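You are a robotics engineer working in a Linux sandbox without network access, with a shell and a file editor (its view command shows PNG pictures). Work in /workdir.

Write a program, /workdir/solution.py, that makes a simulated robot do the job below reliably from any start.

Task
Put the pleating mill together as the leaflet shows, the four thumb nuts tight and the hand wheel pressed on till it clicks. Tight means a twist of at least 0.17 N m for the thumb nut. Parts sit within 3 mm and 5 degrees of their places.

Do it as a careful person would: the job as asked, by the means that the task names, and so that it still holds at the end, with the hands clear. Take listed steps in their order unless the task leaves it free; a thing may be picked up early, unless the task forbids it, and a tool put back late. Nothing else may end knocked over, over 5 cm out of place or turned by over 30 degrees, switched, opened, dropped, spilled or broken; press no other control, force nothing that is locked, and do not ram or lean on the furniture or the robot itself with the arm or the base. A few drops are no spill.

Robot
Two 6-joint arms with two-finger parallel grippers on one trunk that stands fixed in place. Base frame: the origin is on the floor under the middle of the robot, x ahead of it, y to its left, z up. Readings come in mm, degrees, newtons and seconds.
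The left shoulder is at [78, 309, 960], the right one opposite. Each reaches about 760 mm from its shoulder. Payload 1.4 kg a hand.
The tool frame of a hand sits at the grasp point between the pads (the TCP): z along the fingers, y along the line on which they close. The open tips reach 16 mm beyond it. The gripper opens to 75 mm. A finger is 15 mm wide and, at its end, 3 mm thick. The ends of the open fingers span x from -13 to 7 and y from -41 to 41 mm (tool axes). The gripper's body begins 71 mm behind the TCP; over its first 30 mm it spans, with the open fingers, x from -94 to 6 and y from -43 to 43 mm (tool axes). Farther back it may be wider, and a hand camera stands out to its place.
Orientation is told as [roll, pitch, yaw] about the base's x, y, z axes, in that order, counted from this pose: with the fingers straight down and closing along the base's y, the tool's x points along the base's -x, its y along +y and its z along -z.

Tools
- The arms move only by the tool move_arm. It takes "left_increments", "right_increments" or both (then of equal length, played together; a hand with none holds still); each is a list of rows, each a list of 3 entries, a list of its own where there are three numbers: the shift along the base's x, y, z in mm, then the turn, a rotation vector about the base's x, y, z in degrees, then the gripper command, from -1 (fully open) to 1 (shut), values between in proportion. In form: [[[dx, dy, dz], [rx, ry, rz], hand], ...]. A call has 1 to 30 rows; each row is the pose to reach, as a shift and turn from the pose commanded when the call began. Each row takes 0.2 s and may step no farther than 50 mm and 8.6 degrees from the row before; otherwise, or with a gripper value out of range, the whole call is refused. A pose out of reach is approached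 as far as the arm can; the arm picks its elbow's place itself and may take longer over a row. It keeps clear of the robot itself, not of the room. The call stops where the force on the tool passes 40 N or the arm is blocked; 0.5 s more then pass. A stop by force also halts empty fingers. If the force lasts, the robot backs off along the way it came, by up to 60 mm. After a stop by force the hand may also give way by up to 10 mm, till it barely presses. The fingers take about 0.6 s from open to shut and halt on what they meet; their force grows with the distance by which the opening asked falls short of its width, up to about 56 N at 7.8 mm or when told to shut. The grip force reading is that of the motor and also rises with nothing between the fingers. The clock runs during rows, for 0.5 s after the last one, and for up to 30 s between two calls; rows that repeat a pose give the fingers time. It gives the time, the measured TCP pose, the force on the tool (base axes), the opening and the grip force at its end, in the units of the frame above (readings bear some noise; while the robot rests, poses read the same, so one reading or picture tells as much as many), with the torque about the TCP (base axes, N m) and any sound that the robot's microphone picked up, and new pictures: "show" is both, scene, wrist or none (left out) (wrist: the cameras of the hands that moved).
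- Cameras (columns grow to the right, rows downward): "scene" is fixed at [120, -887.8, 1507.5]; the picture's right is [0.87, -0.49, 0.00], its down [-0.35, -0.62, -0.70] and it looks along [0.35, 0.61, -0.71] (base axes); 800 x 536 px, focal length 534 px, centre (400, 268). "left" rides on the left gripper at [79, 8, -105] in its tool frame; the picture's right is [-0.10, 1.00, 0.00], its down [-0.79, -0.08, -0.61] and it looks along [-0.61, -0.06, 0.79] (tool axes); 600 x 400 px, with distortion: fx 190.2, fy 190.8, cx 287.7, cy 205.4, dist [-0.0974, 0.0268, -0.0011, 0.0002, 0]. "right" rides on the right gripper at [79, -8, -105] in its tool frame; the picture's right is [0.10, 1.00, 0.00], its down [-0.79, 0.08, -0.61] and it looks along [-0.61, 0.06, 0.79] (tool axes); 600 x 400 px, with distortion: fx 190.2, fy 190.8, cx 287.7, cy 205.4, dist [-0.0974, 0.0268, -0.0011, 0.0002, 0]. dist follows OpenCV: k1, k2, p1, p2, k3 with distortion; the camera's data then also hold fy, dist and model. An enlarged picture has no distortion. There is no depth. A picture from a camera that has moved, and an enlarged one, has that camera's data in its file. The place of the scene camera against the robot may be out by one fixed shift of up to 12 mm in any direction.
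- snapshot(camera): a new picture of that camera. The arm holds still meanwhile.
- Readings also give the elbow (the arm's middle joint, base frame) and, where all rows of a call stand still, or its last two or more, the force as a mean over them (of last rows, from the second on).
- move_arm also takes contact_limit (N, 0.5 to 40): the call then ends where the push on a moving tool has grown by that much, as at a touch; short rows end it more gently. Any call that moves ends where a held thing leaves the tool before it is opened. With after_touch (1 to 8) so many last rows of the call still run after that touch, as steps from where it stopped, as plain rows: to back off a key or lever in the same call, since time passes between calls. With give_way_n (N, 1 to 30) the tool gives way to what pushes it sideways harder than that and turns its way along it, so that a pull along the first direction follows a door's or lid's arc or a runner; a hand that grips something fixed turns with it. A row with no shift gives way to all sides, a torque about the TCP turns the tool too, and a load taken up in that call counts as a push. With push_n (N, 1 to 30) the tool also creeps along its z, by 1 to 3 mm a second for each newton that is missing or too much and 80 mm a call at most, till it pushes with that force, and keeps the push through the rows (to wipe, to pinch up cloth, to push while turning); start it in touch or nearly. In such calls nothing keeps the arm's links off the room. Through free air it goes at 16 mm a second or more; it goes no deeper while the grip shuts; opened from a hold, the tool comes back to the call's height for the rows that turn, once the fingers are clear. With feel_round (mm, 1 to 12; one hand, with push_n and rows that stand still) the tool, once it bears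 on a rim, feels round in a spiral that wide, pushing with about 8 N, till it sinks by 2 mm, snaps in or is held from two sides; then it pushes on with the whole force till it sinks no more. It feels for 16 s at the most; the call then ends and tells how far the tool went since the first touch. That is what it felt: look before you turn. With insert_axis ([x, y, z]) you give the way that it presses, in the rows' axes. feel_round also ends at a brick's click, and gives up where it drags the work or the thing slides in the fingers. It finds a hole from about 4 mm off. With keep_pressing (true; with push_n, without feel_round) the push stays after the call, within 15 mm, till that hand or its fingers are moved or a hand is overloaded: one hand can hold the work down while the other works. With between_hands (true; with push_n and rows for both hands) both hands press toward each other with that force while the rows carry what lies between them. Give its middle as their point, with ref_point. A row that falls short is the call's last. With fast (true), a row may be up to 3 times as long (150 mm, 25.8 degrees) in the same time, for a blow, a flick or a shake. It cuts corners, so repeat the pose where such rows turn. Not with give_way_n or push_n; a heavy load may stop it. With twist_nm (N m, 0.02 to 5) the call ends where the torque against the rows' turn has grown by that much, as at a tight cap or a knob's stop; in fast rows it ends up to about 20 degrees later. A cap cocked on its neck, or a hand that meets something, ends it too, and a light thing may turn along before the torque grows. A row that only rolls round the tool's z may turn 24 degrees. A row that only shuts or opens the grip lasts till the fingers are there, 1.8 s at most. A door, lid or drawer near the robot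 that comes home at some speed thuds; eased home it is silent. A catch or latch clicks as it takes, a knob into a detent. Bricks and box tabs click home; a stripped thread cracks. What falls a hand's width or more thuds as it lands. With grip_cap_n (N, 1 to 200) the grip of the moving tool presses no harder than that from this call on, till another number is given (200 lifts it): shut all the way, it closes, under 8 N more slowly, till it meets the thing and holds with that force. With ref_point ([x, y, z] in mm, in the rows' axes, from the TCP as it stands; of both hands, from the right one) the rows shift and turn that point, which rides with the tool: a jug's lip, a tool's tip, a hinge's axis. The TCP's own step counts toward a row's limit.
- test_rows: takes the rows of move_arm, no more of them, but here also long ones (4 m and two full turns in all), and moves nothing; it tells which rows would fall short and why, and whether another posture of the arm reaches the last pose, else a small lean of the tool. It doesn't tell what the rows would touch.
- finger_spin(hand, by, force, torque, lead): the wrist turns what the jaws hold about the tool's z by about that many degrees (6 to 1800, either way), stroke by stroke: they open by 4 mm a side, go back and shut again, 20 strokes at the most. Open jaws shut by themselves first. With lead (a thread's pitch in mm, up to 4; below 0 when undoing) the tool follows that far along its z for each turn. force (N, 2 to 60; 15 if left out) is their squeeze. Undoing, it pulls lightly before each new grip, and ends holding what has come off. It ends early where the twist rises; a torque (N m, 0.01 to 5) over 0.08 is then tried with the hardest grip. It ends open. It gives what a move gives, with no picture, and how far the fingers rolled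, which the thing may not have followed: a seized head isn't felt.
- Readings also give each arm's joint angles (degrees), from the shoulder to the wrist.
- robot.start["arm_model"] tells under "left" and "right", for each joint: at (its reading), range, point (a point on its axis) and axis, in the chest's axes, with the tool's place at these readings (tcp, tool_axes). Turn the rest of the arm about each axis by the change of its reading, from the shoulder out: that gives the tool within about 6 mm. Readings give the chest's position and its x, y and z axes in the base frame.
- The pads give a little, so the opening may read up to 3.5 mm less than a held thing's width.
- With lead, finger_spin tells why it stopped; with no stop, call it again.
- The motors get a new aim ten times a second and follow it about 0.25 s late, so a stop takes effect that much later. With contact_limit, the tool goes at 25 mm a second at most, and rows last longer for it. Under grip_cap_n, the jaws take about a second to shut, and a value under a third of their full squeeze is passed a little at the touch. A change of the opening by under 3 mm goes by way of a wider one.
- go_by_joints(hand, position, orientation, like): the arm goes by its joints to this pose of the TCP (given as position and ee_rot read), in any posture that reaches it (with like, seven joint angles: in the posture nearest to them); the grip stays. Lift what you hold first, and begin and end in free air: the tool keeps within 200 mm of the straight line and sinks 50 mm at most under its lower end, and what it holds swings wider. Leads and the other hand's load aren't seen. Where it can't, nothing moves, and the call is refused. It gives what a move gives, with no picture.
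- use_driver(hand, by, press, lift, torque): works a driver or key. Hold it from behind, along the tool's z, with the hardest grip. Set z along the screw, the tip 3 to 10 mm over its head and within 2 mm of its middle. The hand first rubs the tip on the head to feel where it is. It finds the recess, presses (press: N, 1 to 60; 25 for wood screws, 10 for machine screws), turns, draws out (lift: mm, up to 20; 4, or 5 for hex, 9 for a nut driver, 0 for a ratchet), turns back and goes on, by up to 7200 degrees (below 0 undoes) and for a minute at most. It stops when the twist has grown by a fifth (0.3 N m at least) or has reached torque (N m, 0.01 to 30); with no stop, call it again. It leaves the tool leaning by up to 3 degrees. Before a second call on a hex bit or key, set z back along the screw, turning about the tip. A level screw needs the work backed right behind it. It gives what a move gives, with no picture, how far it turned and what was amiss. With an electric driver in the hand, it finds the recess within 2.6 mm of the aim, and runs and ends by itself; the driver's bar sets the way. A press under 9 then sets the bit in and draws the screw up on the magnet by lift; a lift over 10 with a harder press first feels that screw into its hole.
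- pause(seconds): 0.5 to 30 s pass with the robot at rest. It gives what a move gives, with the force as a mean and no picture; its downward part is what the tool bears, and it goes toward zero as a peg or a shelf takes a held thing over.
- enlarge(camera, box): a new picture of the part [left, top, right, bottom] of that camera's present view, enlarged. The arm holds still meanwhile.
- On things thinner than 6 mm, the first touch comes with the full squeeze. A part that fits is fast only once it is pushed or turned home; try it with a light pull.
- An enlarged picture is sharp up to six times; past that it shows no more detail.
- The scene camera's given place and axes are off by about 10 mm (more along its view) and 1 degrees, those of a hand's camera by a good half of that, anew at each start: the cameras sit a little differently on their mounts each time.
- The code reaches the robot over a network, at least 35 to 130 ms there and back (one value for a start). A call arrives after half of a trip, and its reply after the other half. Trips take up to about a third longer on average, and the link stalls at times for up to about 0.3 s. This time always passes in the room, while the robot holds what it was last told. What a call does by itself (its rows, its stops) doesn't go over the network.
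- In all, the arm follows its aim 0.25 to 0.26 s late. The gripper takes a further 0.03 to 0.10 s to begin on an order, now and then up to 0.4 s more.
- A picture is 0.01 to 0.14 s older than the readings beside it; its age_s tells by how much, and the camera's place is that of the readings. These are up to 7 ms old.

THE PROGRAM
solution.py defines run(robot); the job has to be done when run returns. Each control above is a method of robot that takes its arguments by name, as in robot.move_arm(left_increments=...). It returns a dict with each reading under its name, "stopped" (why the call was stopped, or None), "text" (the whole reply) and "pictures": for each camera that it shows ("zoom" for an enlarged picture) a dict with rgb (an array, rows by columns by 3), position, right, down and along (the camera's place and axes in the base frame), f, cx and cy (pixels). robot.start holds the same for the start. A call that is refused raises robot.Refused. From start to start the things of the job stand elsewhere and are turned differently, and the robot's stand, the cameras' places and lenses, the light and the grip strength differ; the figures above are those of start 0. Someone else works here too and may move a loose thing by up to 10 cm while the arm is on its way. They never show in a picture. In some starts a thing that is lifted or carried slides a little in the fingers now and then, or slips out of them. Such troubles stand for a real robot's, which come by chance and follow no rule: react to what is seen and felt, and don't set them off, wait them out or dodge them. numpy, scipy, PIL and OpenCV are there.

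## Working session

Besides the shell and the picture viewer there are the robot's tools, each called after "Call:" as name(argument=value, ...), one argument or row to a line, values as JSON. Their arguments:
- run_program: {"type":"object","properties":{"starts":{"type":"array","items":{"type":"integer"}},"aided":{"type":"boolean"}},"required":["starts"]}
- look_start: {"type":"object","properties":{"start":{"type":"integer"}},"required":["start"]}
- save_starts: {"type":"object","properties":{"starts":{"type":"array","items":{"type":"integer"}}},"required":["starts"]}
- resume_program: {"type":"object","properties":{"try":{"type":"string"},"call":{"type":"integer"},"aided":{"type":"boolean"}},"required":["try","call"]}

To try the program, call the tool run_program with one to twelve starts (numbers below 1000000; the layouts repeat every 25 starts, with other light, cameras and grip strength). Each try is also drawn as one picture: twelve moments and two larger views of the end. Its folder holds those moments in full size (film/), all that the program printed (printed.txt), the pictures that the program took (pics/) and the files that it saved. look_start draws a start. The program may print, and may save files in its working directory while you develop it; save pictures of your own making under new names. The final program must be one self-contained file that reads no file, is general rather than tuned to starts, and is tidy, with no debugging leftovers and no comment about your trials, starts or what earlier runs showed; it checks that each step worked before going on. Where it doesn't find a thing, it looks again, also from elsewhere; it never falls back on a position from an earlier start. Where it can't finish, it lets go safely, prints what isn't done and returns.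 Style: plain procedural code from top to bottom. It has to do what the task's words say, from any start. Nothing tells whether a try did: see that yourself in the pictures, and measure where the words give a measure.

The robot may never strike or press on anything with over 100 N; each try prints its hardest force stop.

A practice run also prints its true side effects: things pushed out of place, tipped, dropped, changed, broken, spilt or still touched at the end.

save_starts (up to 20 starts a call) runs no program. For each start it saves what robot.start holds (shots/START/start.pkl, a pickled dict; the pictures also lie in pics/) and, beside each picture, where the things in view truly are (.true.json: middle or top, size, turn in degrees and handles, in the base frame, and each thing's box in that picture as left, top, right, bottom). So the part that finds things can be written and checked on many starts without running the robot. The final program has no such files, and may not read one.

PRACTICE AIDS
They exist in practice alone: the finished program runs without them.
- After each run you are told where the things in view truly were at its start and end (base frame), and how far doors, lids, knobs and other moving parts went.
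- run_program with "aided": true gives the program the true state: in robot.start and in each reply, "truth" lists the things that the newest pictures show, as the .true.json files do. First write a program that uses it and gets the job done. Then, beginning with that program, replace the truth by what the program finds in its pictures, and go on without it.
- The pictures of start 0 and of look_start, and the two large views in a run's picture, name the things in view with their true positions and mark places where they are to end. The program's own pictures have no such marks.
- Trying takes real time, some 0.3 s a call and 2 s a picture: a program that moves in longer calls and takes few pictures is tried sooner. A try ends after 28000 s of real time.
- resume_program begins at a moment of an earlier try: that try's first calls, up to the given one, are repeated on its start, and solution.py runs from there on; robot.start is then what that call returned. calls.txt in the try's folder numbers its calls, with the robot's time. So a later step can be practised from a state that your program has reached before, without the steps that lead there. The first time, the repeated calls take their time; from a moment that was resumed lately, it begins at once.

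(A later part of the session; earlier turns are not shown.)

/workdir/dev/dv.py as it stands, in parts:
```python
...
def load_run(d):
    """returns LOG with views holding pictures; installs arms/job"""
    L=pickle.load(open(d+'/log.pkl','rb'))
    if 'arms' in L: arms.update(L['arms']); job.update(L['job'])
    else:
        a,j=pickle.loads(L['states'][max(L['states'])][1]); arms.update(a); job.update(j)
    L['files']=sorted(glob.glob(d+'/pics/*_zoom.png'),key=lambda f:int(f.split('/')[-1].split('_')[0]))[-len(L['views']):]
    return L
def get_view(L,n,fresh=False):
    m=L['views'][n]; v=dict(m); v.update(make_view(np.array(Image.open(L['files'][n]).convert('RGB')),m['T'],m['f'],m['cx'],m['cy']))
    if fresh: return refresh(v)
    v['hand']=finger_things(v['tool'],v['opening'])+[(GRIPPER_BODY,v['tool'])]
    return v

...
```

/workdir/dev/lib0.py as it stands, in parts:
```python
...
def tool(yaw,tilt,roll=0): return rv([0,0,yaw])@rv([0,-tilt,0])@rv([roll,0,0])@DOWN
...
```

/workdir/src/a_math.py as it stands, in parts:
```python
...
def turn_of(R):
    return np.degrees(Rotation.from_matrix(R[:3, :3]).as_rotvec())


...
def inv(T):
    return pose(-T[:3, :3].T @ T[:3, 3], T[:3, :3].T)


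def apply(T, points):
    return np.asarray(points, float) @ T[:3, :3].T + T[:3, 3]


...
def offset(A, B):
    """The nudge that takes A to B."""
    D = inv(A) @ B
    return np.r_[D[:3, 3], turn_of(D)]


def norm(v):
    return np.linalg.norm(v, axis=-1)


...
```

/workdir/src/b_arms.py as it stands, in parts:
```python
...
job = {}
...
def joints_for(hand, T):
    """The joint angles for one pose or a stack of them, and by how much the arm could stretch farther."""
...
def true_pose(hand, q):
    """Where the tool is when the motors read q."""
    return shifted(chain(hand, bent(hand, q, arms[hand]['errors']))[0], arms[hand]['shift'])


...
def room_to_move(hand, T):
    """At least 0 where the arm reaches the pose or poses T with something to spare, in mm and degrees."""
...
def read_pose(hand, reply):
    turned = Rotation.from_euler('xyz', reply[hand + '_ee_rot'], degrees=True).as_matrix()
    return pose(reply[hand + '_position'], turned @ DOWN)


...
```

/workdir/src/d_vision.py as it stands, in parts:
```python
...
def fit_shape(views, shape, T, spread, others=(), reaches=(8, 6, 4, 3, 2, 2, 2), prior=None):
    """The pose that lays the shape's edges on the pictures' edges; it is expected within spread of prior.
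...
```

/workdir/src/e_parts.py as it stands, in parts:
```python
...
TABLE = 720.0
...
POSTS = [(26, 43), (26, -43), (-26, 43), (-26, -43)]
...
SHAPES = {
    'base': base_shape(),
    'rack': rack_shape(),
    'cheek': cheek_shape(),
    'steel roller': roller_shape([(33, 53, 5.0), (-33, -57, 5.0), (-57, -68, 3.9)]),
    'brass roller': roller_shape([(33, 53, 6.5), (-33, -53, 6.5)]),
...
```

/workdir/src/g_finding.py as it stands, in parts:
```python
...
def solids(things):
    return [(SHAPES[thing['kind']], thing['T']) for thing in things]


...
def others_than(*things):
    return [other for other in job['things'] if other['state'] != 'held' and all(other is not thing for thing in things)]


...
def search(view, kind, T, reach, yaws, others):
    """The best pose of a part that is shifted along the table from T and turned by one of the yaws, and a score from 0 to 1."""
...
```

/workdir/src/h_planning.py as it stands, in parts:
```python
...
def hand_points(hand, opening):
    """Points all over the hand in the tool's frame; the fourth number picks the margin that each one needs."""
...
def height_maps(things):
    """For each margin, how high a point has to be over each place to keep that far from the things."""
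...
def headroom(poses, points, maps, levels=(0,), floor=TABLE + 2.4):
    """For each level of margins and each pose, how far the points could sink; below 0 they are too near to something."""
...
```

```bash
cd /workdir && cat dev/show.py dev/dv.py | head -120
```

```text
"""python dev/show.py RUN n n n ... [raw] : views with the last fits drawn (v numbers as in say.txt, i.e. 1-based)"""
exec(open('/workdir/dev/dv.py').read())
d=glob.glob('/workdir/runs/%s*'%sys.argv[1])[0]; L=load_run(d); ims=[]
for a in sys.argv[2:]:
    if not a.isdigit(): continue
    v=get_view(L,int(a)-1); last={}
    for name,T,s,T0 in v.get('fits',[]): last[name]=T
    img=draw(v,[] if 'raw' in sys.argv else [(SHAPES[k],T) for k,T in last.items()],sc=2)
    cv2.putText(img,a,(8,40),0,1.3,(255,0,0),3); ims.append(img)
n=len(ims); save(ims,1 if n==1 else 2 if n<=4 else 3,W=(1000,660) if n==1 else (660,440) if n<=4 else (480,320))
import sys, pickle, glob, time
import numpy as np
np.set_printoptions(precision=2,suppress=True,linewidth=200)
for f in sorted(glob.glob('/workdir/src/[a-y]_*.py')): exec(compile(open(f).read(),f,'exec'))
from PIL import Image
def picview(p,T=None):
    if T is None:
        R=np.c_[p['right'],p['down'],p['along']]; u,_,v=np.linalg.svd(R); T=pose(p['position'],u@v)
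    return make_view(p['rgb'],T,p['f'],p['cx'],p['cy'])
def draw(view,items,others=(),sc=2,img=None):
    if img is None: img=cv2.resize(view['rgb'],None,fx=sc,fy=sc,interpolation=cv2.INTER_CUBIC)
    for i,(sh,T) in enumerate(items):
        k=seen_edges(view,sh,T,list(others)+[it for j,it in enumerate(items) if j!=i])
        if not len(k): continue
        _,px,_=outline(view,sh['edges'][k],T)
        for u in (px+.5)*sc-.5: cv2.circle(img,(int(u[0]*16),int(u[1]*16)),14,[(0,255,0),(255,255,0),(0,255,255),(255,0,255)][i%4],-1,cv2.LINE_AA,4)
    return img
def crop(img,view,sh,T,sc=2,m=15):
    u=(project(view,apply(T,sh['corners']))+.5)*sc
    a=np.maximum(u.min(0)-m,0).astype(int); b=(u.max(0)+m).astype(int); return img[a[1]:max(b[1],a[1]+2),a[0]:max(b[0],a[0]+2)]
def save(ims,cols=2,out='/workdir/pics/m.png',W=None):
    ims=[m for m in ims if m.size]
    if W: ims=[cv2.resize(m,None,fx=min(W[0]/m.shape[1],W[1]/m.shape[0]),fy=min(W[0]/m.shape[1],W[1]/m.shape[0]),interpolation=cv2.INTER_AREA) for m in ims]
    w=max(m.shape[1] for m in ims);h=max(m.shape[0] for m in ims)
    O=np.zeros((h*((len(ims)+cols-1)//cols),w*cols,3),'u1')
    for i,m in enumerate(ims): O[i//cols*h:i//cols*h+m.shape[0],i%cols*w:i%cols*w+m.shape[1]]=m
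    Image.fromarray(O).save(out)
def fit_geo(build,G,names,obs,iters=5,reach=(4,3,2.5,2,2),spread=(20,20,20,10,10,10),verbose=True):
    """obs: list of [view,T,others]"""
    G=dict(G)
    for it in range(iters):
        rc=reach[min(it,len(reach)-1)]
        sh=build(G); dsh=[build({**G,n:G[n]+1e-3}) for n in names]
        A=np.eye(len(names))*1.0; b=np.zeros(len(names)); ss=[]
        for o in obs:
            v,T,others=o
            T,s,n=fit_shape([v],sh,T,np.array(spread,float),others,reaches=(rc,rc,rc)); o[1]=T; ss.append(s)
            k=seen_edges(v,sh,T,others)
            if len(k)<10: continue
            P,px,nr=outline(v,sh['edges'][k],T); gap,w=find_edges(v,px,nr,rc); w=w/(1+(gap/(.35*rc))**2)**2
            J=pixel_rates(v,P,nr,T)
            D=np.array([np.sum((outline(v,d['edges'][k],T)[1]-px)*nr,1)/1e-3 if len(d['edges'])==len(sh['edges']) else 0*gap for d in dsh]).T
            H=J.T@(J*w[:,None])+np.diag(1/np.square(spread)); Pm=lambda X: X-J@np.linalg.solve(H,J.T@(X*(w[:,None] if X.ndim>1 else w)))
            D2=Pm(D); A+=D2.T@(D2*w[:,None]); b+=D2.T@(w*gap)
        d=np.linalg.solve(A,b)*1.3
        for n,x in zip(names,d): G[n]+=x
        if verbose and (it==iters-1): print('share %.3f'%np.mean(ss),{n:round(float(G[n]),2) for n in names})
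    return G
def load_run(d):
    """returns LOG with views holding pictures; installs arms/job"""
    L=pickle.load(open(d+'/log.pkl','rb'))
    if 'arms' in L: arms.update(L['arms']); job.update(L['job'])
    else:
        a,j=pickle.loads(L['states'][max(L['states'])][1]); arms.update(a); job.update(j)
    L['files']=sorted(glob.glob(d+'/pics/*_zoom.png'),key=lambda f:int(f.split('/')[-1].split('_')[0]))[-len(L['views']):]
    return L
def get_view(L,n,fresh=False):
    m=L['views'][n]; v=dict(m); v.update(make_view(np.array(Image.open(L['files'][n]).convert('RGB')),m['T'],m['f'],m['cx'],m['cy']))
    if fresh: return refresh(v)
    v['hand']=finger_things(v['tool'],v['opening'])+[(GRIPPER_BODY,v['tool'])]
    return v

def recal(L):
    """recalibrate an old log under the present model"""
    for h in HANDS:
        arms[h]['errors']=np.r_[arms[h]['errors'][:16],0,0,0]; arms[h]['shift']=np.zeros(3)
    job['sightings']=[s for s in job['sightings'] if joints_for(s[0],chain(s[0],s[1])[0])[1]>22 or s[0]=='left']
    calibrate(); calibrate()
```

```bash
cd /workdir && python dev/show.py 030_start50 71 72 73 74
```

```text
(no output)
```

View /workdir/pics/m.png

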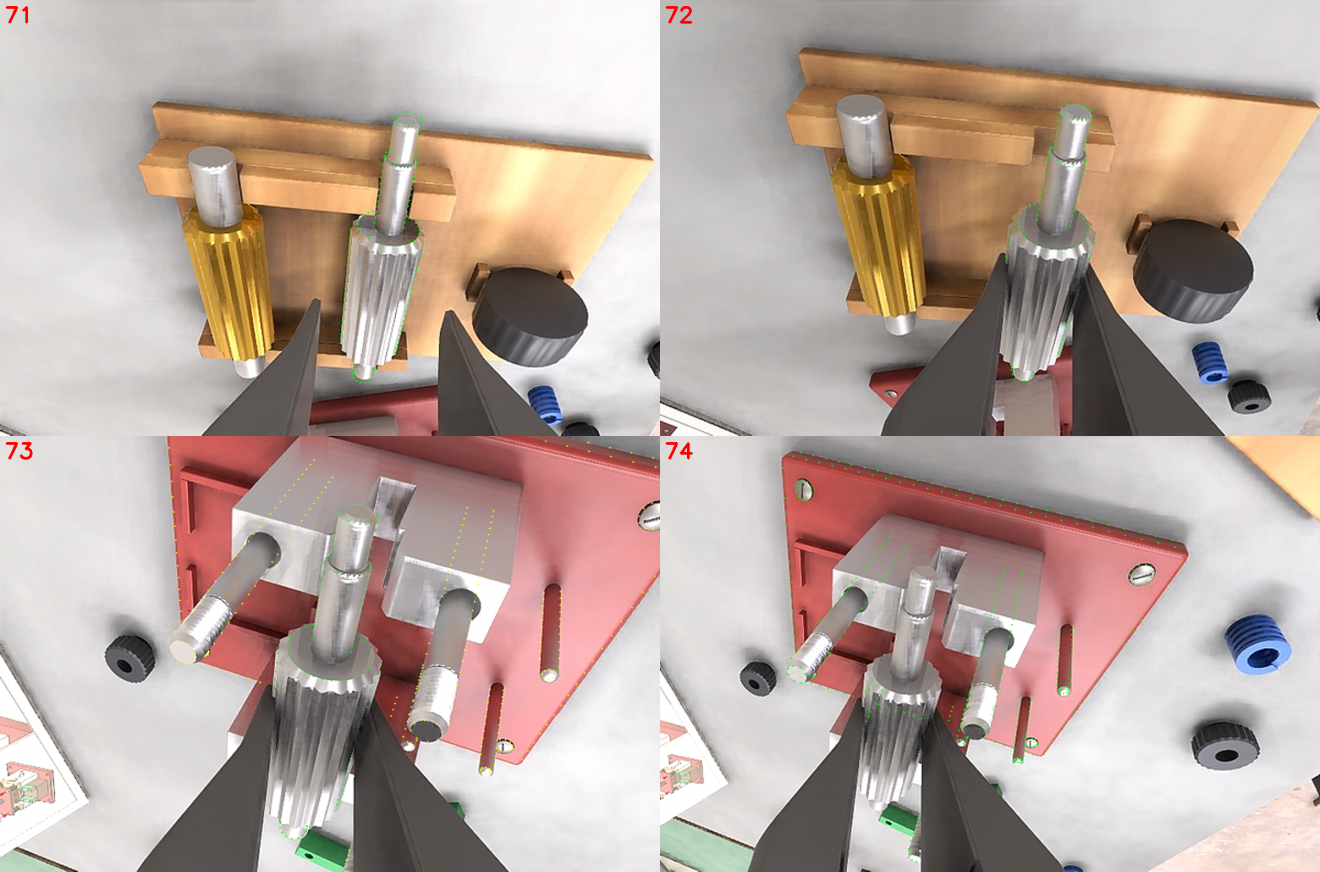

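```bash
cd /workdir && for s in 52 59; do grep -E ' lay |SITS|PLAN|RAKE|ASIDE|forget|!!|rocked' runs/030_start$s/say.txt | grep -v 'SITS thumb' | grep -E ' lay |tray|RAKE|ASIDE|forget|!!|rocked' | cut -c1-200; echo; done; python dev/show.py 030_start61 139 142 144 145
```

```text
 313 c192 v80 rocked [-0.53  1.44  2.03  0.31 -0.42  0.26]
 329 c203 v82 rocked [ 0.4   1.18  1.14 -0.03 -0.31  0.2 ]
 405 c248 v95 rocked [-0.18 -0.78  2.95  0.08 -0.35 -0.08]
 424 c260 v97 rocked [-0.56 -0.22  1.93 -0.09 -0.31  0.01]
 674 c407 v148 PLAN tray right False 12.32 55.00 [ 9.4   0.   22.44] [(array([ 591.32, -590.19,  741.19]), 36, 27), (array([367.58, -65.35, 742.44]), 36, 44)] [75. 67.]
 720 c427 v152 PLAN tray right True 8.17 55.00 [-19.12   0.    20.46] [(array([360.9 , -59.92, 740.46]), 4, 50), (array([ 565.77, -180.42,  762.83]), 12, 17)] [75. 63.]
 758 c446 v159 lay [ 4.2  -0.69  0.56] [-1.8, -0.3, 2.0]
 761 c447 v159 lay [ 4.95 -0.88  0.82] [-8.8, -1.8, 2.8]
 764 c448 v159 lay [0.49 0.37 1.  ] [-3.9, -0.5, 1.1]
 768 c453 v161 SITS tray [-0.96 -0.48  0.46 -0.13  0.28 -0.  ] 0.53 106
 814 c483 v172 RAKE pressure bar right [-64.9  -3.6   0. ] [727.16 -91.11 735.49] 52.00
 838 c490 v173 forget pressure bar [639.31 -90.75 717.88]
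 845 c494 v175 RAKE pressure bar right [-64.87  -4.18   0.  ] [711.53 -93.18 737.9 ] 40.00
 872 c501 v176 forget pressure bar [607.7  -94.53 718.  ]
1072 c624 v221 ASIDE
1085 c629 v222 forget spring [374.98 -85.83 728.3 ]
1207 c701 v246 ASIDE
1218 c706 v247 forget spring [374.97 -84.25 725.23]
1460 c849 v288 !! move_arm stopped in row 8 (right hand): the torque grew by the amount asked; the commanded pose is now the measured one None
1470 c857 v290 !! move_arm stopped in row 3 (right hand): the torque grew by the amount asked; the commanded pose is now the measured one None
1643 c947 v311 !! move_arm stopped in row 10 (right hand): the torque grew by the amount asked; the commanded pose is now the measured one None
1654 c955 v313 !! move_arm stopped in row 4 (right hand): the torque grew by the amount asked; the commanded pose is now the measured one None
1808 c1034 v330 !! move_arm stopped in row 24 (right hand): the torque grew by the amount asked; the commanded pose is now the measured one None
1825 c1042 v332 !! move_arm stopped in row 4 (right hand): the torque grew by the amount asked; the commanded pose is now the measured one None
1996 c1127 v349 !! move_arm stopped in row 10 (right hand): the torque grew by the amount asked; the commanded pose is now the measured one None
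2006 c1135 v351 !! move_arm stopped in row 3 (right hand): the torque grew by the amount asked; the commanded pose is now the measured one None
2100 c1182 v366 !! move_arm None snap

 442 c264 v108 rocked [-0.55  0.46  3.09 -0.31 -0.35  0.  ]
 459 c275 v110 rocked [-0.22  0.38  1.87 -0.5  -0.32  0.1 ]
 642 c387 v151 PLAN tray right True 10.26 2.60 [23.7   5.49 26.62] [(array([ 412.19, -518.42,  746.89]), 24, 118), (array([573.07, -75.33, 765.67]), 26, 32)] [22.6 10.6]
 685 c406 v158 lay [ 5.27 -0.04  0.17] [4.8, 1.2, 2.3]
 688 c407 v158 lay [ 5.65 -0.21  0.88] [-0.8, -0.6, 1.0]
 690 c408 v158 lay [ 0.42 -0.71  0.3 ] [-10.4, -4.2, 1.1]
 695 c413 v160 SITS tray [ 1.01 -0.89  0.3  -0.41  0.23 -0.46] 0.51 151
1308 c788 v276 !! move_arm stopped in row 15 (right hand): the torque grew by the amount asked; the commanded pose is now the measured one None
1321 c796 v278 !! move_arm stopped in row 3 (right hand): the torque grew by the amount asked; the commanded pose is now the measured one None
1479 c884 v297 !! move_arm stopped in row 20 (right hand): the torque grew by the amount asked; the commanded pose is now the measured one None
1495 c892 v299 !! move_arm stopped in row 3 (right hand): the torque grew by the amount asked; the commanded pose is now the measured one None
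1667 c984 v318 !! move_arm stopped in row 3 (right hand): the torque grew by the amount asked; the commanded pose is now the measured one None
1675 c992 v320 !! move_arm stopped in row 8 (right hand): the torque grew by the amount asked; the commanded pose is now the measured one None
1866 c1090 v341 !! move_arm stopped in row 7 (right hand): the torque grew by the amount asked; the commanded pose is now the measured one None
1875 c1098 v343 !! move_arm stopped in row 3 (right hand): the torque grew by the amount asked; the commanded pose is now the measured one None
1958 c1140 v358 !! move_arm None snap
```

View /workdir/pics/m.png

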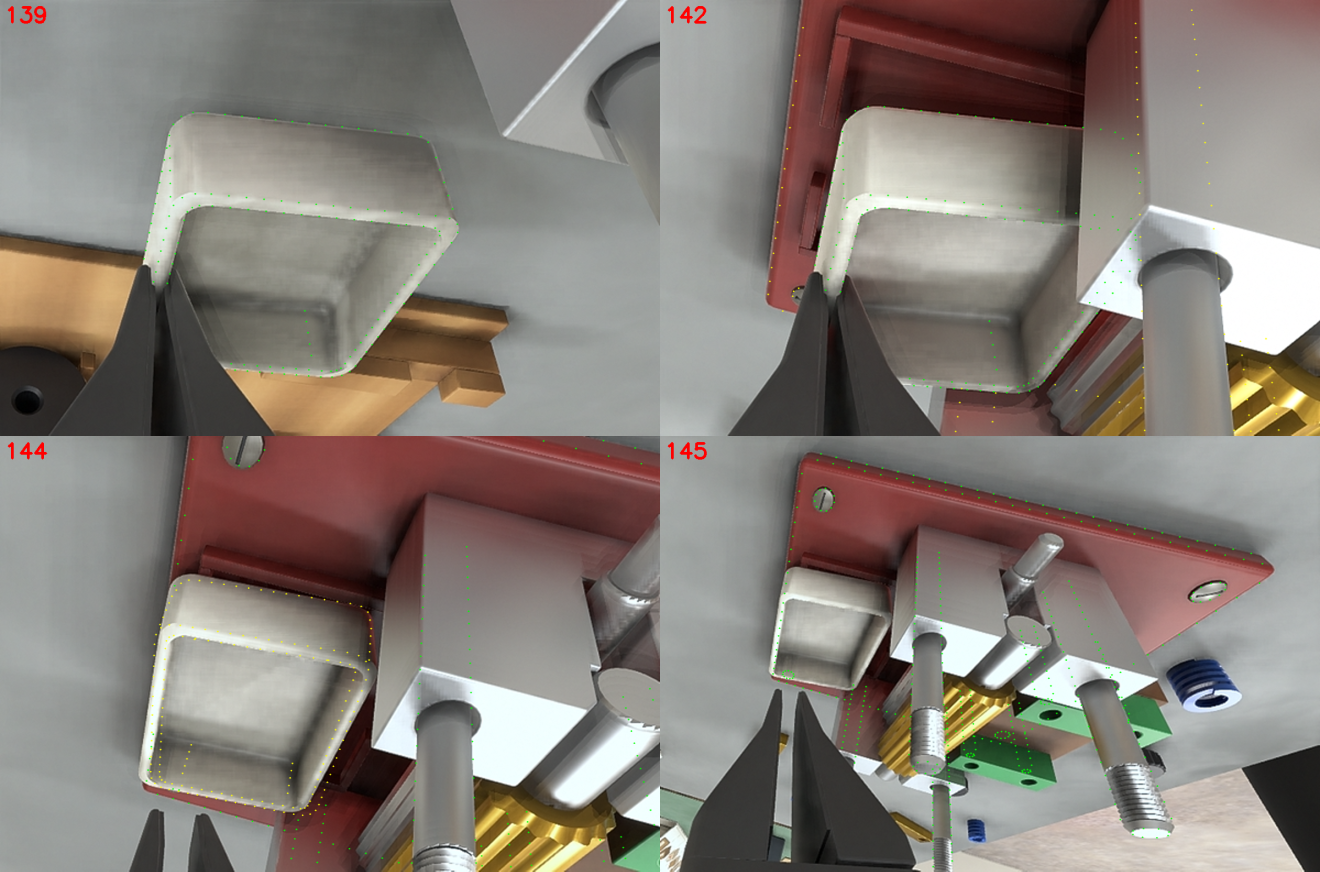

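```bash
cd /workdir && grep 'PLAN tray' runs/030_start61/say.txt | head -2 | cut -c1-220; cat > dev/t_lay.py <<'E'
exec(open('/workdir/dev/dv.py').read())
def say(*a): pass
d=glob.glob('/workdir/runs/%s*'%sys.argv[1])[0]; L=load_run(d)
a,b=int(sys.argv[2]),int(sys.argv[3])
v=L['views'][int(sys.argv[4])-1]
mill=[f for f in v['fits'] if f[0]=='base'][-1][1]; held=v['held']
print('mill',mill[:3,3],'cal',job['mill'][:3,3])
posts=[np.array([x,y]) for x,y in POSTS[:2]]
for n in range(a,b+1):
    name,k,r,text=L['calls'][n-1]
    if name!='move_arm': continue
    q=joints_for('right',read_pose('right',r))[0]; T=true_pose('right',q)
    P=inv(mill)@T@held['grip']
    pts=apply(inv(mill)@T,hand_points('right',r['right_grip_width'])[:,:3])
    gap=[np.min(np.hypot(np.maximum(norm(pts[:,:2]-p)-4,0),np.maximum(pts[:,2]-102,0))) for p in posts]
    print(n,'front edge',apply(P,[-25,0,0]),'turn',turn_of(P),'room %.0f'%room_to_move('right',T),'gap',np.round(gap,1),'F',r['right_force'],'q',q.round(1),'cmd',np.round(k['right_increments'][-1][0],1))
E
python dev/t_lay.py 030_start61 400 407 143; python dev/t_lay.py 030_start59 404 410 158
```

```text
 655 c380 v136 PLAN tray right True 16.72 2.60 [23.7   0.53 32.04] [(array([ 498.93, -247.05,  750.63]), 20, 42), (array([ 618.54, -131.14,  773.17]), 24, 11)] [22.6  7.6]
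 719 c410 v145 PLAN tray right False 27.29 2.60 [23.7  -8.48 25.57] [(array([ 632.93, -134.59,  757.52]), 33, 18), (array([ 465.53, -457.68,  745.57]), 32, 47)] [38.6 14.6]
mill [ 561.52 -130.93  730.12] cal [ 555.89 -131.36  731.  ]
400 front edge [28.73  0.69  9.76] turn [  0.01 -13.39  -0.18] room -5 gap [13.4 13. ] F [9.2, 3.1, -0.8] q [ 17.4  64.3  50.6  39.6  75.4 -74.9] cmd [ 3.5 -0.2 -0. ]
401 front edge [26.29  0.92  9.14] turn [  0.04 -13.1    0.21] room -4 gap [11.3 12.9] F [-2.9, 0.2, 0.3] q [ 17.5  64.1  51.1  39.6  75.2 -75.2] cmd [-1.5 -0.4 -1. ]
402 front edge [26.51  0.51  8.26] turn [  0.11 -12.89  -0.26] room -5 gap [11.6 11.9] F [-3.5, -0.4, -0.6] q [ 17.4  64.4  50.8  39.8  75.1 -74.8] cmd [ 0.1 -0.5 -0.1]
403 front edge [27.    0.13  3.45] turn [  0.13 -13.08   0.09] room -4 gap [ 8.2 10.2] F [4.7, 1.6, 3.7] q [ 17.3  64.6  51.4  38.8  75.1 -75.2] cmd [ -0.1  -0.1 -12.1]
404 front edge [28.12  0.17  0.24] turn [  0.48 -13.2    0.05] room -4 gap [7.6 9.5] F [13.4, 3.7, -1.4] q [ 17.2  64.9  51.7  38.1  74.8 -75.3] cmd [0.6 0.5 4.5]
405 front edge [26.5   1.28 -0.27] turn [  0.7  -14.21  -0.13] room 3 gap [ 4.6 10.3] F [-2.9, -0.1, 0.3] q [ 17.4  62.9  55.9  34.8  75.  -74.9] cmd [-6.7 -0.4 -2.6]
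406 front edge [29.59  0.46  2.18] turn [  1.18 -14.78  -0.06] room 3 gap [6.3 8.6] F [-0.7, 0.7, 0.2] q [ 17.1  62.5  56.   34.3  74.6 -75.2] cmd [6.7 1.  8. ]
407 front edge [19.62  1.59 31.55] turn [  0.54 -13.97  -0.01] room 3 gap [13.6 20.8] F [0.5, -0.3, -1.1] q [ 17.7  59.   55.9  38.8  75.1 -74.8] cmd [-6.9  2.7 34.2]
mill [508.07 -80.92 730.72] cal [507.32 -80.78 731.  ]
404 front edge [27.95  1.17  9.11] turn [ -0.05 -10.49  -0.3 ] room 24 gap [14.4  9.3] F [-5.0, -1.3, 0.8] q [ 23.2  62.6  57.   39.6  73.7 -65.3] cmd [ 1.8 -0.1  2.3]
405 front edge [26.04 -0.49  8.75] turn [-0.36 -9.97 -0.15] room 23 gap [13.5  8.6] F [-10.0, -4.0, -0.1] q [ 23.2  62.8  56.6  40.4  73.7 -65.5] cmd [-1.  -0.7 -0.5]
406 front edge [27.68 -0.08  0.1 ] turn [  0.31 -10.11   0.2 ] room 24 gap [11.5  5.3] F [4.8, 1.2, 2.3] q [ 23.   63.7  57.   38.9  73.  -66. ] cmd [  0.2   0.5 -11.7]
407 front edge [28.09 -0.22  0.65] turn [  0.33 -10.48   0.15] room 25 gap [11.6  5.2] F [-0.8, -0.6, 1.0] q [ 23.   63.2  57.8  38.3  73.1 -66. ] cmd [0.7 0.7 4.1]
408 front edge [22.88 -0.69  0.  ] turn [  0.42 -10.65   0.06] room 31 gap [6.3 4.4] F [-10.4, -4.2, 1.1] q [ 23.1  61.5  61.3  36.2  73.2 -65.7] cmd [-6.8 -0.8 -2.2]
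409 front edge [27.36 -0.79  2.78] turn [  1.13 -11.42   0.23] room 31 gap [6.5 4.6] F [2.4, 0.8, -0.4] q [ 22.8  61.3  61.3  35.6  72.7 -66.1] cmd [ 3.8 -0.2  6.8]
410 front edge [16.25 -0.96 34.1 ] turn [-0.46 -9.89  0.01] room 29 gap [12.7 18.2] F [1.1, -0.2, -1.6] q [ 23.6  58.2  59.6  42.1  73.8 -65.3] cmd [-7.1  1.7 34.1]
```

```bash
cd /workdir && awk '$1>=1015 && $1<=1125' runs/030_start52/say.txt | grep -v ' down ' | cut -c1-190; echo ...; awk '$1>=1170 && $1<=1235' runs/030_start52/say.txt | grep -v ' down ' | cut -c1-190
```

```text
1016 c588 v207 at grasp [ 0.62  0.03  0.16 -0.01 -0.12 -0.37] [-2.5, -1.1, 0.4]
1016 c589 v207 shut 14.00 52.50
1018 c590 v207 lifted [ 1.33 -0.64 27.15]
1018 c591 v208 held 4 [-2.24 -0.24  3.38 -0.29  0.86  0.  ] 0.56
1027 c595 v210 held 0 [-0.1  -0.06  0.16 -0.02  0.06 -0.  ] 0.51
1027 c595 v210 mill [ 0.15 -1.63 -0.6   0.31  0.23  0.09] 0.55 [ 0.26 -0.19  0.2 ] 0.57 216
1030 c598 v212 held 0 [-0.07  0.01  0.07  0.   -0.08  0.  ] 0.52
1030 c598 v212 mill [ 0.05 -0.08  0.03  0.09  0.01 -0.07] 0.56 [ 0.32 -0.21  0.2 ] 0.56 202
1030 c598 v212 line up [-1.34  1.   -0.43 -0.37  0.27  0.02] 1.68
1039 c602 v212 lower 23.00 [ 0.18 -0.44 24.19  0.26 -0.46 -0.05] [0.3, 0.3, 0.2]
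1041 c603 v212 lower -1.50 [-0.07  0.1   0.19  0.31 -0.32  0.05] [-6.0, -1.5, 2.1]
1041 c605 v214 held 0 [-0.05 -0.01  0.08 -0.    0.11  0.  ] 0.55
1041 c605 v214 mill [-0.15  0.44 -0.71 -0.13 -0.04  0.07] 0.57 [ 0.37 -0.27  0.25] 0.57 184
1041 c605 v214 IN spring [ 0.09 -0.55  0.86  0.55 -0.24 -0.02] True
1043 c606 v214 opened [ 0.49 -0.57  0.52]
1046 c610 v216 mill [-0.13  0.96  1.04 -0.04  0.06  0.11] 0.57 [ 0.33 -0.31  0.33] 0.60 266
1046 c610 v216 SITS spring [ 0.13  0.04 -1.25 -0.03  0.13  0.  ] 0.45 54
1046 c610 v216 MARK spring
1046 c610 v216 PLAN spring right True 4.18 15.00 [ 0.   0.  21.5] [(array([456.6 , -33.1 , 741.77]), 0, 27), (array([ 480.6 , -137.43,  822.5 ]), 0, 37)] [35. 23.]
1056 c613 v217 recheck spring [-1.38 -0.71  0.27 -0.02  0.02  0.  ] 0.54 [0.54 1.   1.  ]
1059 c615 v218 recheck spring [ 0.67 -0.96  0.77 -0.02  0.01  0.  ] 0.33 [0.33 1.   1.  ]
1063 c617 v218 at grasp [ 0.9  -0.42  1.57  0.1   0.14 -0.14] [-0.4, -0.4, 1.8]
1064 c618 v218 shut 14.80 52.80
1066 c619 v218 lifted [ 1.14 -0.18 27.82]
1066 c620 v219 held 4 [-2.68  0.11  2.74  0.18  1.71 -0.  ] 0.60
1072 c624 v221 held 0 [-0.07 -0.05  0.17 -0.05 -0.07 -0.  ] 0.55
1072 c624 v221 mill [-0.15  0.88  0.14  0.08  0.32  0.14] 0.54 [-0.15  0.05 -0.06] 0.57 200
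1072 c624 v221 ASIDE
1074 c626 v222 held 0 [-0.02  0.02 -0.06 -0.01  0.07 -0.  ] 0.57
1083 c628 v222 opened [-0.61 -0.29 -0.51]
1085 c629 v222 forget spring [374.98 -85.83 728.3 ]
1089 c632 v223 candidate spring [380.09 -83.61 720.07] 0.85
1089 c633 v224 confirm spring [379.75 -84.03 720.13] (0, 0, 1) -0.00 0.49 [0.32 1.   1.  ]
1089 c633 v224 PLAN spring right True 4.18 15.00 [ 0.   0.  21.5] [(array([379.75, -84.04, 741.63]), 0, 90), (array([ 480.6 , -137.43,  822.5 ]), 0, 48)] [35. 23.]
1096 c635 v225 recheck spring [-0.06  0.98  0.18  0.    0.01 -0.  ] 0.51 [0.51 1.   1.  ]
1098 c637 v226 recheck spring [-0.37 -0.67  1.1  -0.07  0.01  0.  ] 0.33 [0.33 1.   1.  ]
1102 c639 v226 at grasp [ 1.6   0.18 -0.77 -0.08 -0.03  0.05] [1.0, 1.2, 2.2]
1103 c640 v226 shut 14.70 52.80
1105 c641 v226 lifted [ 0.53  0.22 25.94]
1105 c642 v227 held 4 [-2.64  0.15  3.01  0.29  2.39 -0.  ] 0.64
1110 c646 v229 held 0 [-0.06 -0.01  0.05  0.02 -0.01  0.  ] 0.64
1110 c646 v229 mill [ 0.6  -0.44  0.19  0.49  0.27  0.11] 0.52 [0.17 0.02 0.35] 0.66 218
1112 c649 v231 held 0 [-0.03 -0.01  0.03  0.03 -0.01  0.  ] 0.64
1112 c649 v231 mill [ 0.36  0.29 -0.52  0.02 -0.21 -0.01] 0.54 [ 0.11 -0.05  0.02] 0.68 194
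1112 c649 v231 line up [ 0.83  2.27  1.8   0.14  0.06 -0.28] 2.42
1122 c653 v231 lower 23.00 [ 0.29  0.42 34.74  0.06 -0.47  0.07] [-4.1, 0.0, 5.9]
1124 c656 v233 held 0 [-0.    0.01 -0.    0.02  0.11  0.  ] 0.62
1124 c656 v233 mill [ 0.04 -0.36 -0.24 -0.07 -0.   -0.03] 0.53 [ 0.17 -0.13  0.05] 0.68 206
1124 c656 v233 line up [-2.26  0.67  0.62  0.33  0.09  0.25] 2.37
...
1173 c683 v241 held 0 [-0.03 -0.04  0.02 -0.01  0.08  0.  ] 0.78
1177 c685 v241 put [-0.78  0.9  -1.93  0.23  0.03  0.3 ]
1178 c686 v241 opened [0.66 0.68 0.58]
1181 c687 v241 PLAN spring right True 4.18 15.00 [ 0.   0.  21.5] [(array([370.41, -49.05, 741.5 ]), 0, 81), (array([ 480.61, -223.43,  822.5 ]), 0, 46)] [35. 23.]
1192 c690 v242 recheck spring [ 1.38  5.39  0.25 -0.02 -0.   -0.  ] 0.60 [0.6 1.  1. ]
1195 c692 v243 recheck spring [-0.72 -0.88  0.15 -0.01 -0.    0.  ] 0.45 [0.45 1.   1.  ]
1199 c694 v243 at grasp [ 0.17  1.1  -0.39 -0.21  0.1  -0.32] [0.2, 0.5, 0.4]
1200 c695 v243 shut 14.40 52.80
1202 c696 v243 lifted [-0.27 -1.43 27.67]
1202 c697 v244 held 4 [-2.51  0.09  4.72  0.06  1.46  0.  ] 0.71
1207 c701 v246 held 0 [ 0.01  0.04 -0.07  0.04 -0.07  0.  ] 0.68
1207 c701 v246 mill [-0.9  -1.13 -0.32  0.38  0.17  0.07] 0.59 [ 0.02 -0.12  0.4 ] 0.59 242
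1207 c701 v246 ASIDE
1209 c703 v247 held 0 [ 0.    0.01 -0.01  0.01 -0.04  0.  ] 0.69
1216 c705 v247 opened [0.21 0.78 0.07]
1218 c706 v247 forget spring [374.97 -84.25 725.23]
1222 c709 v248 candidate spring [380.06 -81.51 720.06] 0.86
1222 c710 v249 confirm spring [379.49 -81.63 720.16] (0, 0, 1) -0.00 0.51 [0.35 1.   1.  ]
1222 c710 v249 PLAN spring right True 4.18 15.00 [ 0.   0.  21.5] [(array([379.49, -81.64, 741.66]), 0, 68), (array([ 480.61, -223.43,  822.5 ]), 0, 46)] [35. 23.]
1229 c712 v250 recheck spring [-0.25  0.85  0.13  0.01  0.02 -0.  ] 0.66 [0.66 1.   1.  ]
1232 c714 v251 recheck spring [ 1.34 -1.53  0.33  0.02 -0.01  0.  ] 0.53 [0.53 1.   1.  ]
```

```bash
cd /workdir && python - <<'E'
import re,glob,numpy as np
np.set_printoptions(precision=1,suppress=True,linewidth=200)
rows={}
for f in sorted(glob.glob('runs/030*/say.txt')):
    kind=None
    for l in open(f):
        m=re.search(r'PLAN (.*?) (right|left)',l)
        if m: kind=m.group(1); first=True
        m=re.search(r' held 4 \[(.*?)\] (.*)',l)
        if m and first:
            first=False
            x=np.array(m.group(1).split(),float)
            rows.setdefault(kind,[]).append((f[14:16],-0.61*x[0]+0.79*x[2],0.79*x[0]+0.61*x[2],x[4],float(m.group(2))))
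for k,r in rows.items():
    print(k); print('  start',[a[0] for a in r]); print('  depth',np.array([a[1] for a in r])); print('  side ',np.array([a[2] for a in r])); print('  swiv ',np.array([a[3] for a in r]))
E
```

```text
cheek
  start ['50', '50', '50', '50', '52', '52', '59', '59', '59', '61', '61', '61']
  depth [ 1.3 -0.2 -0.9  0.5  0.7  0.5 -0.9  1.3  0.1 -1.7 -2.4 -1.4]
  side  [ 0.1 -0.   0.5 -1.  -0.4  0.2  0.6  2.7 -0.1 -0.   0.3  0.2]
  swiv  [-0.2  0.2  0.6  0.3  0.2  0.   0.6  0.5  0.3  0.1 -3.3  0.3]
steel roller
  start ['50', '52', '59', '61']
  depth [-4.8 -1.9 -0.9  0.5]
  side  [-0.4 -0.8 -0.6 -0.6]
  swiv  [-0.7 -0.5 -0.9 -0.7]
brass roller
  start ['52', '59', '61']
  depth [-1.   1.6  0.6]
  side  [-3.1 -0.8 -1.2]
  swiv  [-3.3 -0.2 -3.4]
feed block
  start ['52', '52', '59', '59', '61', '61']
  depth [-0.   0.1 -0.1  1.5  0.6 -0.6]
  side  [-0.2 -0.1 -0.8 -0.4 -0.6  0.1]
  swiv  [-0.3 -0.2 -0.  -0.2 -0.1 -0.2]
side guide
  start ['52', '52', '52', '52', '59', '59', '61', '61', '61']
  depth [-4.6  0.3  0.4  0.2 -4.7  1.7 -1.4 -1.9 -1.4]
  side  [-0.6  0.2  1.   0.5 -0.1  0.5  0.3  0.1 -0.2]
  swiv  [-0.  -0.3 -1.  -0.3 -0.1 -0.6 -0.3  0.   0.2]
tray
  start ['52', '52', '59', '61']
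  depth [ 0.3 -0.1 -0.2  0.5]
  side  [ 1.  -0.2  1.2 -0.2]
  swiv  [-0.7  0.1  0.1  0.5]
pressure bar
  start ['52', '52', '52', '59', '59', '59']
  depth [ 0.  -4.7 -0.1 -1.8 -0.9 -0.5]
  side  [ 0.1  2.  -0.7  0.5 -0.4  0.8]
  swiv  [ 0.4 -0.1  1.1 -0.6  0.2 -0. ]
spring
  start ['52', '52', '52', '52', '52', '52', '52', '59', '59', '59', '59', '59', '59']
  depth [ 2.3  4.   3.8  4.  -2.8  5.3  1.7  0.7 -2.6  1.  -2.9 -5.4  1.7]
  side  [ 1.5  0.3 -0.4 -0.2 -0.3  0.9  0.7 -0.3  0.2  0.6 -0.8  0.   0.3]
  swiv  [ 4.6  0.9  1.7  2.4  1.6  1.5  1.6  2.   0.7  4.3  3.3 -2.7  1.8]
top plate
  start ['52', '59']
  depth [-0.9  0.2]
  side  [ 0.8 -0.4]
  swiv  [ 0.1 -0.1]
thumb nut
  start ['52', '52', '52', '52', '59', '59', '59', '59', '59']
  depth [-3.2 -1.5 -1.  -6.9 -1.  -2.6 -2.9 -4.8 -1.1]
  side  [ 0.  -0.2  1.1  1.2  0.1  0.7  1.2 -0.4  0.7]
  swiv  [-3.3 -5.5 -3.3 -2.3 -1.4 -2.6 -2.5 -2.5 -3.7]
hand wheel
  start ['52', '52', '59', '59']
  depth [0.  3.  1.6 2.3]
  side  [0.7 0.5 0.1 0.4]
  swiv  [-0.  0. -0. -0.]
```

```bash
cd /workdir && python - <<'E'
import re,glob,numpy as np
np.set_printoptions(precision=1,suppress=True,linewidth=200)
rows=[]
for f in sorted(glob.glob('runs/030*/say.txt')):
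    kind=None
    for l in open(f):
        m=re.search(r'PLAN (.*?) (right|left)',l)
        if m: kind=m.group(1); first=True; n=0; rc=[]
        m=re.search(r'recheck %s \[(.*?)\]'%kind,l)
        if m: rc=np.array(m.group(1).split(),float)
        m=re.search(r' held 4 \[(.*?)\] (.*)',l)
        if m and first:
            first=False
            x=np.array(m.group(1).split(),float)
        if 'line up' in l: n+=1
        m=re.search(r' (IN .*?|ON|WHEEL) \[(.*?)\]',l)
        if m: rows.append((kind,f[14:16],l.split()[0],'depth %5.1f'%(-0.61*x[0]+0.79*x[2]),'sw %4.1f'%x[4],'n',n,np.array(m.group(2).split(),float)))
for r in sorted(rows,key=lambda r:r[0]): print(*r)
E
```

```text
brass roller 52 389 depth  -1.0 sw -3.3 n 1 [ 0.9 -0.9  3.4 -0.2 -0.2 -0.1]
brass roller 59 425 depth   1.6 sw -0.2 n 1 [ 0.5 -0.8  3.3 -1.   0.1  0.2]
brass roller 61 411 depth   0.6 sw -3.4 n 1 [ 0.5 -2.4  2.6 -0.3  0.2  0.2]
cheek 50 185 depth  -0.2 sw  0.2 n 1 [ 1.3 -0.1  1.7  0.1 -0.5  0.2]
cheek 50 273 depth   0.5 sw  0.3 n 1 [ 0.8 -0.6  0.6 -0.1 -0.5  0. ]
cheek 52 206 depth   0.7 sw  0.2 n 1 [ 0.9 -0.2 -0.7  0.2  0.1 -0. ]
cheek 52 255 depth   0.5 sw  0.0 n 1 [ 0.7 -0.2  0.1  0.4 -0.8  0.2]
cheek 59 255 depth  -0.9 sw  0.6 n 1 [0.9 0.  1.9 0.2 0.  0.1]
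cheek 59 333 depth   0.1 sw  0.3 n 2 [ 0.5 -0.6  0.7  0.1 -0.2 -0.1]
cheek 61 174 depth  -1.7 sw  0.1 n 1 [ 1.   0.1 -0.1  0.4 -0.3  0. ]
cheek 61 260 depth  -1.4 sw  0.3 n 1 [ 1.1 -0.6  3.8  0.1 -1.3 -0.3]
feed block 52 500 depth   0.1 sw -0.2 n 1 [ 1.  -0.4  0.  -0.2  0.8  0.2]
feed block 59 548 depth   1.5 sw -0.2 n 1 [ 1.3 -0.4  0.1 -0.2  0.4  0. ]
feed block 61 536 depth  -0.6 sw -0.2 n 1 [ 0.2 -0.2  0.9  0.3 -0.1  0.3]
hand wheel 52 2100 depth   3.0 sw  0.0 n 1 [-0.2 -7.4  0.8 -0.3  0.9 -1. ]
hand wheel 59 1958 depth   2.3 sw -0.0 n 1 [-0.4 -7.6 -0.3 -0.1  0.2 -0.9]
pressure bar 52 808 depth   0.0 sw  0.4 n 1 [ 1.5 -0.4  2.6  0.1 -0.3 -0.3]
pressure bar 52 940 depth  -0.1 sw  1.1 n 1 [ 0.8 -0.3 -1.3  0.2  0.1  0.1]
pressure bar 59 738 depth  -1.8 sw -0.6 n 1 [ 0.6  0.5  1.5 -0.6 -0.2  0. ]
pressure bar 59 851 depth  -0.5 sw -0.0 n 6 [ 0.9 -0.2 -0.5  0.4 -0.2  0.1]
side guide 52 577 depth   0.3 sw -0.3 n 1 [ 2.   0.1  2.5  0.2 -0.1 -0.2]
side guide 52 668 depth   0.2 sw -0.3 n 3 [ 0.1 -0.1  0.3  0.3 -0.5 -0.3]
side guide 59 585 depth  -4.7 sw -0.1 n 1 [ 2.1  0.5 -0.5  0.2 -0.4 -0.1]
side guide 59 637 depth   1.7 sw -0.6 n 1 [ 0.1 -0.4  0.6 -0.  -0.4 -0.1]
side guide 61 579 depth  -1.4 sw -0.3 n 1 [ 1.8 -0.  -0.1  0.1 -0.3 -0.1]
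side guide 61 649 depth  -1.4 sw  0.2 n 1 [ 0.6 -0.1  0.9  0.  -0.6 -0.2]
spring 52 988 depth   2.3 sw  4.6 n 1 [ 0.1 -0.1 11.2  0.5 -0.3 -0.1]
spring 52 1041 depth   4.0 sw  0.9 n 1 [ 0.1 -0.6  0.9  0.6 -0.2 -0. ]
spring 52 1137 depth   4.0 sw  2.4 n 2 [ 0.6 -2.7  5.8 -0.2 -0.1  0. ]
spring 52 1258 depth   1.7 sw  1.6 n 1 [-0.3 -0.9  2.9 -0.1  0.   0.1]
spring 59 885 depth   0.7 sw  2.0 n 1 [-0.8 -0.1  1.8  0.8 -1.3  0. ]
spring 59 965 depth   1.0 sw  4.3 n 1 [ 0.1  0.6  0.6  0.2 -0.2 -0.2]
spring 59 1015 depth  -2.9 sw  3.3 n 1 [ 0.3  0.8  0.6 -0.1 -0.   0.1]
spring 59 1093 depth   1.7 sw  1.8 n 1 [ 0.1 -0.7  0.9  0.2 -0.4 -0. ]
steel roller 52 295 depth  -1.9 sw -0.5 n 1 [ 0.3 -0.8  3.9 -0.2 -0.3 -0. ]
steel roller 59 380 depth  -0.9 sw -0.9 n 1 [-0.3 -0.2 -2.2  0.1  0.2  0.3]
steel roller 61 317 depth   0.5 sw -0.7 n 1 [ 0.8  1.2  4.4  0.6  0.1 -0.2]
thumb nut 52 1337 depth  -3.2 sw -3.3 n 1 [ 0.3 -0.6  0.  -0.5 -0.1 -0.1]
thumb nut 52 1518 depth  -1.5 sw -5.5 n 1 [ 1.2 -1.5  1.3 -4.  -1.3 -0.2]
thumb nut 52 1526 depth  -1.5 sw -5.5 n 2 [ 0.8 -0.4  0.6 -0.3 -0.3 -0.1]
thumb nut 52 1701 depth  -1.0 sw -3.3 n 1 [ 0.   0.  -0.3 -0.5 -0.5 -0.1]
thumb nut 52 1873 depth  -6.9 sw -2.3 n 1 [ 0.5 -0.8  0.7 -1.2 -0.3 -0.2]
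thumb nut 59 1174 depth  -1.0 sw -1.4 n 1 [-0.1 -1.1  0.5 -1.2  0.2 -0.8]
thumb nut 59 1356 depth  -2.6 sw -2.6 n 1 [ 0.1 -0.  -0.8 -0.2  0.  -0.3]
thumb nut 59 1540 depth  -2.9 sw -2.5 n 1 [-0.6 -0.2 -0.2 -0.4 -0.3  0.2]
thumb nut 59 1752 depth  -1.1 sw -3.7 n 1 [-1.2  0.1 -2.5  0.  -0.1 -0. ]
top plate 52 1297 depth  -0.9 sw  0.1 n 1 [-0.4 -0.5  0.6 -0.3  0.2 -0.1]
top plate 59 1133 depth   0.2 sw -0.1 n 1 [ 1.1  0.3 -0.5 -0.3  0.2  0.1]
```

```bash
cd /workdir && cat > dev/t_depth.py <<'E'
exec(open('/workdir/dev/dv.py').read())
import re
def say(*a): pass
out=[]
for d in sorted(glob.glob('/workdir/runs/%s*'%sys.argv[1])):
    L=load_run(d); kind=None
    for l in open(d+'/say.txt'):
        m=re.search(r'PLAN (.*?) (right|left)',l)
        if m: kind,hand=m.group(1),m.group(2); first=True
        w=l.split()
        if ' shut ' in l: c,nv=int(w[1][1:]),int(w[2][1:])
        if ' held 4 ' in l and first:
            first=False
            v=get_view(L,nv-1); h=L['views'][int(w[2][1:])-1]
            f=[f for f in v['fits'] if f[0]==kind][-1]; g=[f for f in h['fits'] if f[0]==kind][0]
            r=L['calls'][c-1][2]; tool=true_pose(hand,joints_for(hand,read_pose(hand,r))[0])
            P=tool@inv(h['tool'])@g[1]
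            others=solids([t for t in v['things'] if t['state']!='held' and norm(t['T'][:3,3]-f[1][:3,3])>8])
            res=[]
            for sz in (1,3,6):
                R=np.kron(np.eye(2),f[1][:3,:3]); S=R.T@np.diag(1/np.square([6,6,sz,.3,.3,8]))@R
                T,s,n=fit_shape([v],SHAPES[kind],f[1],S,others,(6,5,4,3,2.5,2,2,2),f[3])
                e=(P-T)[:3,3]@tool[:3,:3]; res.append(-0.61*e[0]+0.79*e[2])
            e=(P-f[1])[:3,3]@tool[:3,:3]
            out.append((kind,d[-2:],w[0],np.array([-0.61*e[0]+0.79*e[2]]+res),round(f[2],2),round(s,2)))
for o in sorted(out,key=lambda o:o[0]):
    if abs(o[3]).max()>2.2: print(*o)
print(np.sqrt(np.mean([o[3]**2 for o in out],0)),len(out))
E
python dev/t_depth.py 030
```

```text
cheek 59 239 [1.28 1.39 2.24 2.31] 0.5 0.55
cheek 61 205 [3.75 3.75 3.62 3.62] 0.51 0.51
hand wheel 52 2078 [-2.96 -2.95 -2.92 -2.92] 0.49 0.49
hand wheel 59 1943 [-2.31 -2.33 -2.32 -2.33] 0.55 0.55
pressure bar 52 898 [6.29 6.35 6.12 6.1 ] 0.67 0.68
side guide 52 531 [4.58 4.63 0.89 0.57] 0.58 0.78
side guide 59 572 [ 4.66  7.89 -1.23 -1.39] 0.49 0.75
spring 52 1018 [-3.86 -4.14  1.35  2.68] 0.36 0.64
spring 52 1066 [-3.47 -4.19 -0.38 -0.16] 0.42 0.61
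spring 52 1105 [-3.5  -4.79 -1.77  1.8 ] 0.36 0.52
spring 52 1169 [3.1  3.17 3.7  3.87] 0.67 0.69
spring 52 1202 [-4.97 -4.96 -1.57 -0.77] 0.46 0.53
spring 59 873 [-0.03 -0.2   3.75  4.06] 0.45 0.55
spring 59 915 [2.73 2.84 1.1  0.91] 0.64 0.67
spring 59 994 [3.96 4.07 4.09 4.08] 0.54 0.53
spring 59 1046 [4.58 4.59 4.37 4.35] 0.51 0.52
spring 59 1082 [-1.28 -1.64  0.56  4.07] 0.41 0.54
steel roller 50 298 [4.77 4.83 6.02 6.19] 0.61 0.61
steel roller 52 283 [1.93 1.93 2.39 2.48] 0.55 0.54
steel roller 61 296 [-0.46 -0.46  1.27  2.82] 0.62 0.63
thumb nut 52 1317 [2.4  2.52 2.4  2.4 ] 0.32 0.34
thumb nut 52 1856 [6.17 6.29 6.2  6.19] 0.39 0.38
thumb nut 59 1342 [1.89 2.6  0.71 0.6 ] 0.3 0.31
thumb nut 59 1523 [2.17 2.28 1.67 1.66] 0.3 0.31
thumb nut 59 1707 [4.02 4.05 4.11 4.12] 0.37 0.37
thumb nut 59 1740 [ 0.33 -0.4   1.98  2.42] 0.29 0.34
[2.27 2.49 1.98 2.1 ] 72
```

```bash
cd /workdir && cat > dev/t_will.py <<'E'
exec(open('/workdir/dev/dv.py').read())
def say(*a): pass
for run,n in (('030_start52',222),('030_start52',247),('030_start50',75)):
    L=load_run('/workdir/runs/'+run); v=L['views'][n-1]; job['things']=v['things']; held=v['held']
    for name in ('planned','grip'):
        T=job['mill']@held['seat']@inv(held[name]); pts=hand_points('right',held['width']+5); maps=height_maps(others_than())
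        h=np.array([headroom(T,p[None],maps,floor=TABLE)[0,0] for p in pts]); k=h.argmin()
        print(run,name,room_to_move('right',T),h.min(),pts[k],apply(inv(job['mill'])@T,pts[k,:3]),offset(inv(held['planned']),inv(held[name])))
E
python dev/t_will.py
```

```text
030_start52 planned 36.63892850218707 1.41796875 [ 6. 10. 16.  0.] [-17.37  51.65  72.92] [0. 0. 0. 0. 0. 0.]
030_start52 grip 38.57192278180605 -1.67120361328125 [-5.5 12.4 16.   0. ] [-12.6   38.49  69.83] [-2.75  0.05  2.91  0.13  1.64 -0.  ]
030_start52 planned 46.32477998763886 3.37908935546875 [-5.5 10.  16.   0. ] [-28.56 -32.09  74.88] [0. 0. 0. 0. 0. 0.]
030_start52 grip 42.79038106783614 -1.378662109375 [ -5.5 -10.   16.    0. ] [-14.15 -45.97  70.12] [-2.51  0.13  4.65  0.1   1.4   0.  ]
030_start50 planned 77.71747517267343 -1.9365234375 [-32.31  21.87 -14.16   0.  ] [-29.62  19.7   44.06] [0. 0. 0. 0. 0. 0.]
030_start50 grip 76.38916258580878 -11.38714599609375 [ 6.   23.41 -9.2   0.  ] [-28.06 -20.27  34.61] [ 2.6  -0.09 -4.09 -0.01 -0.81 -0.05]
```

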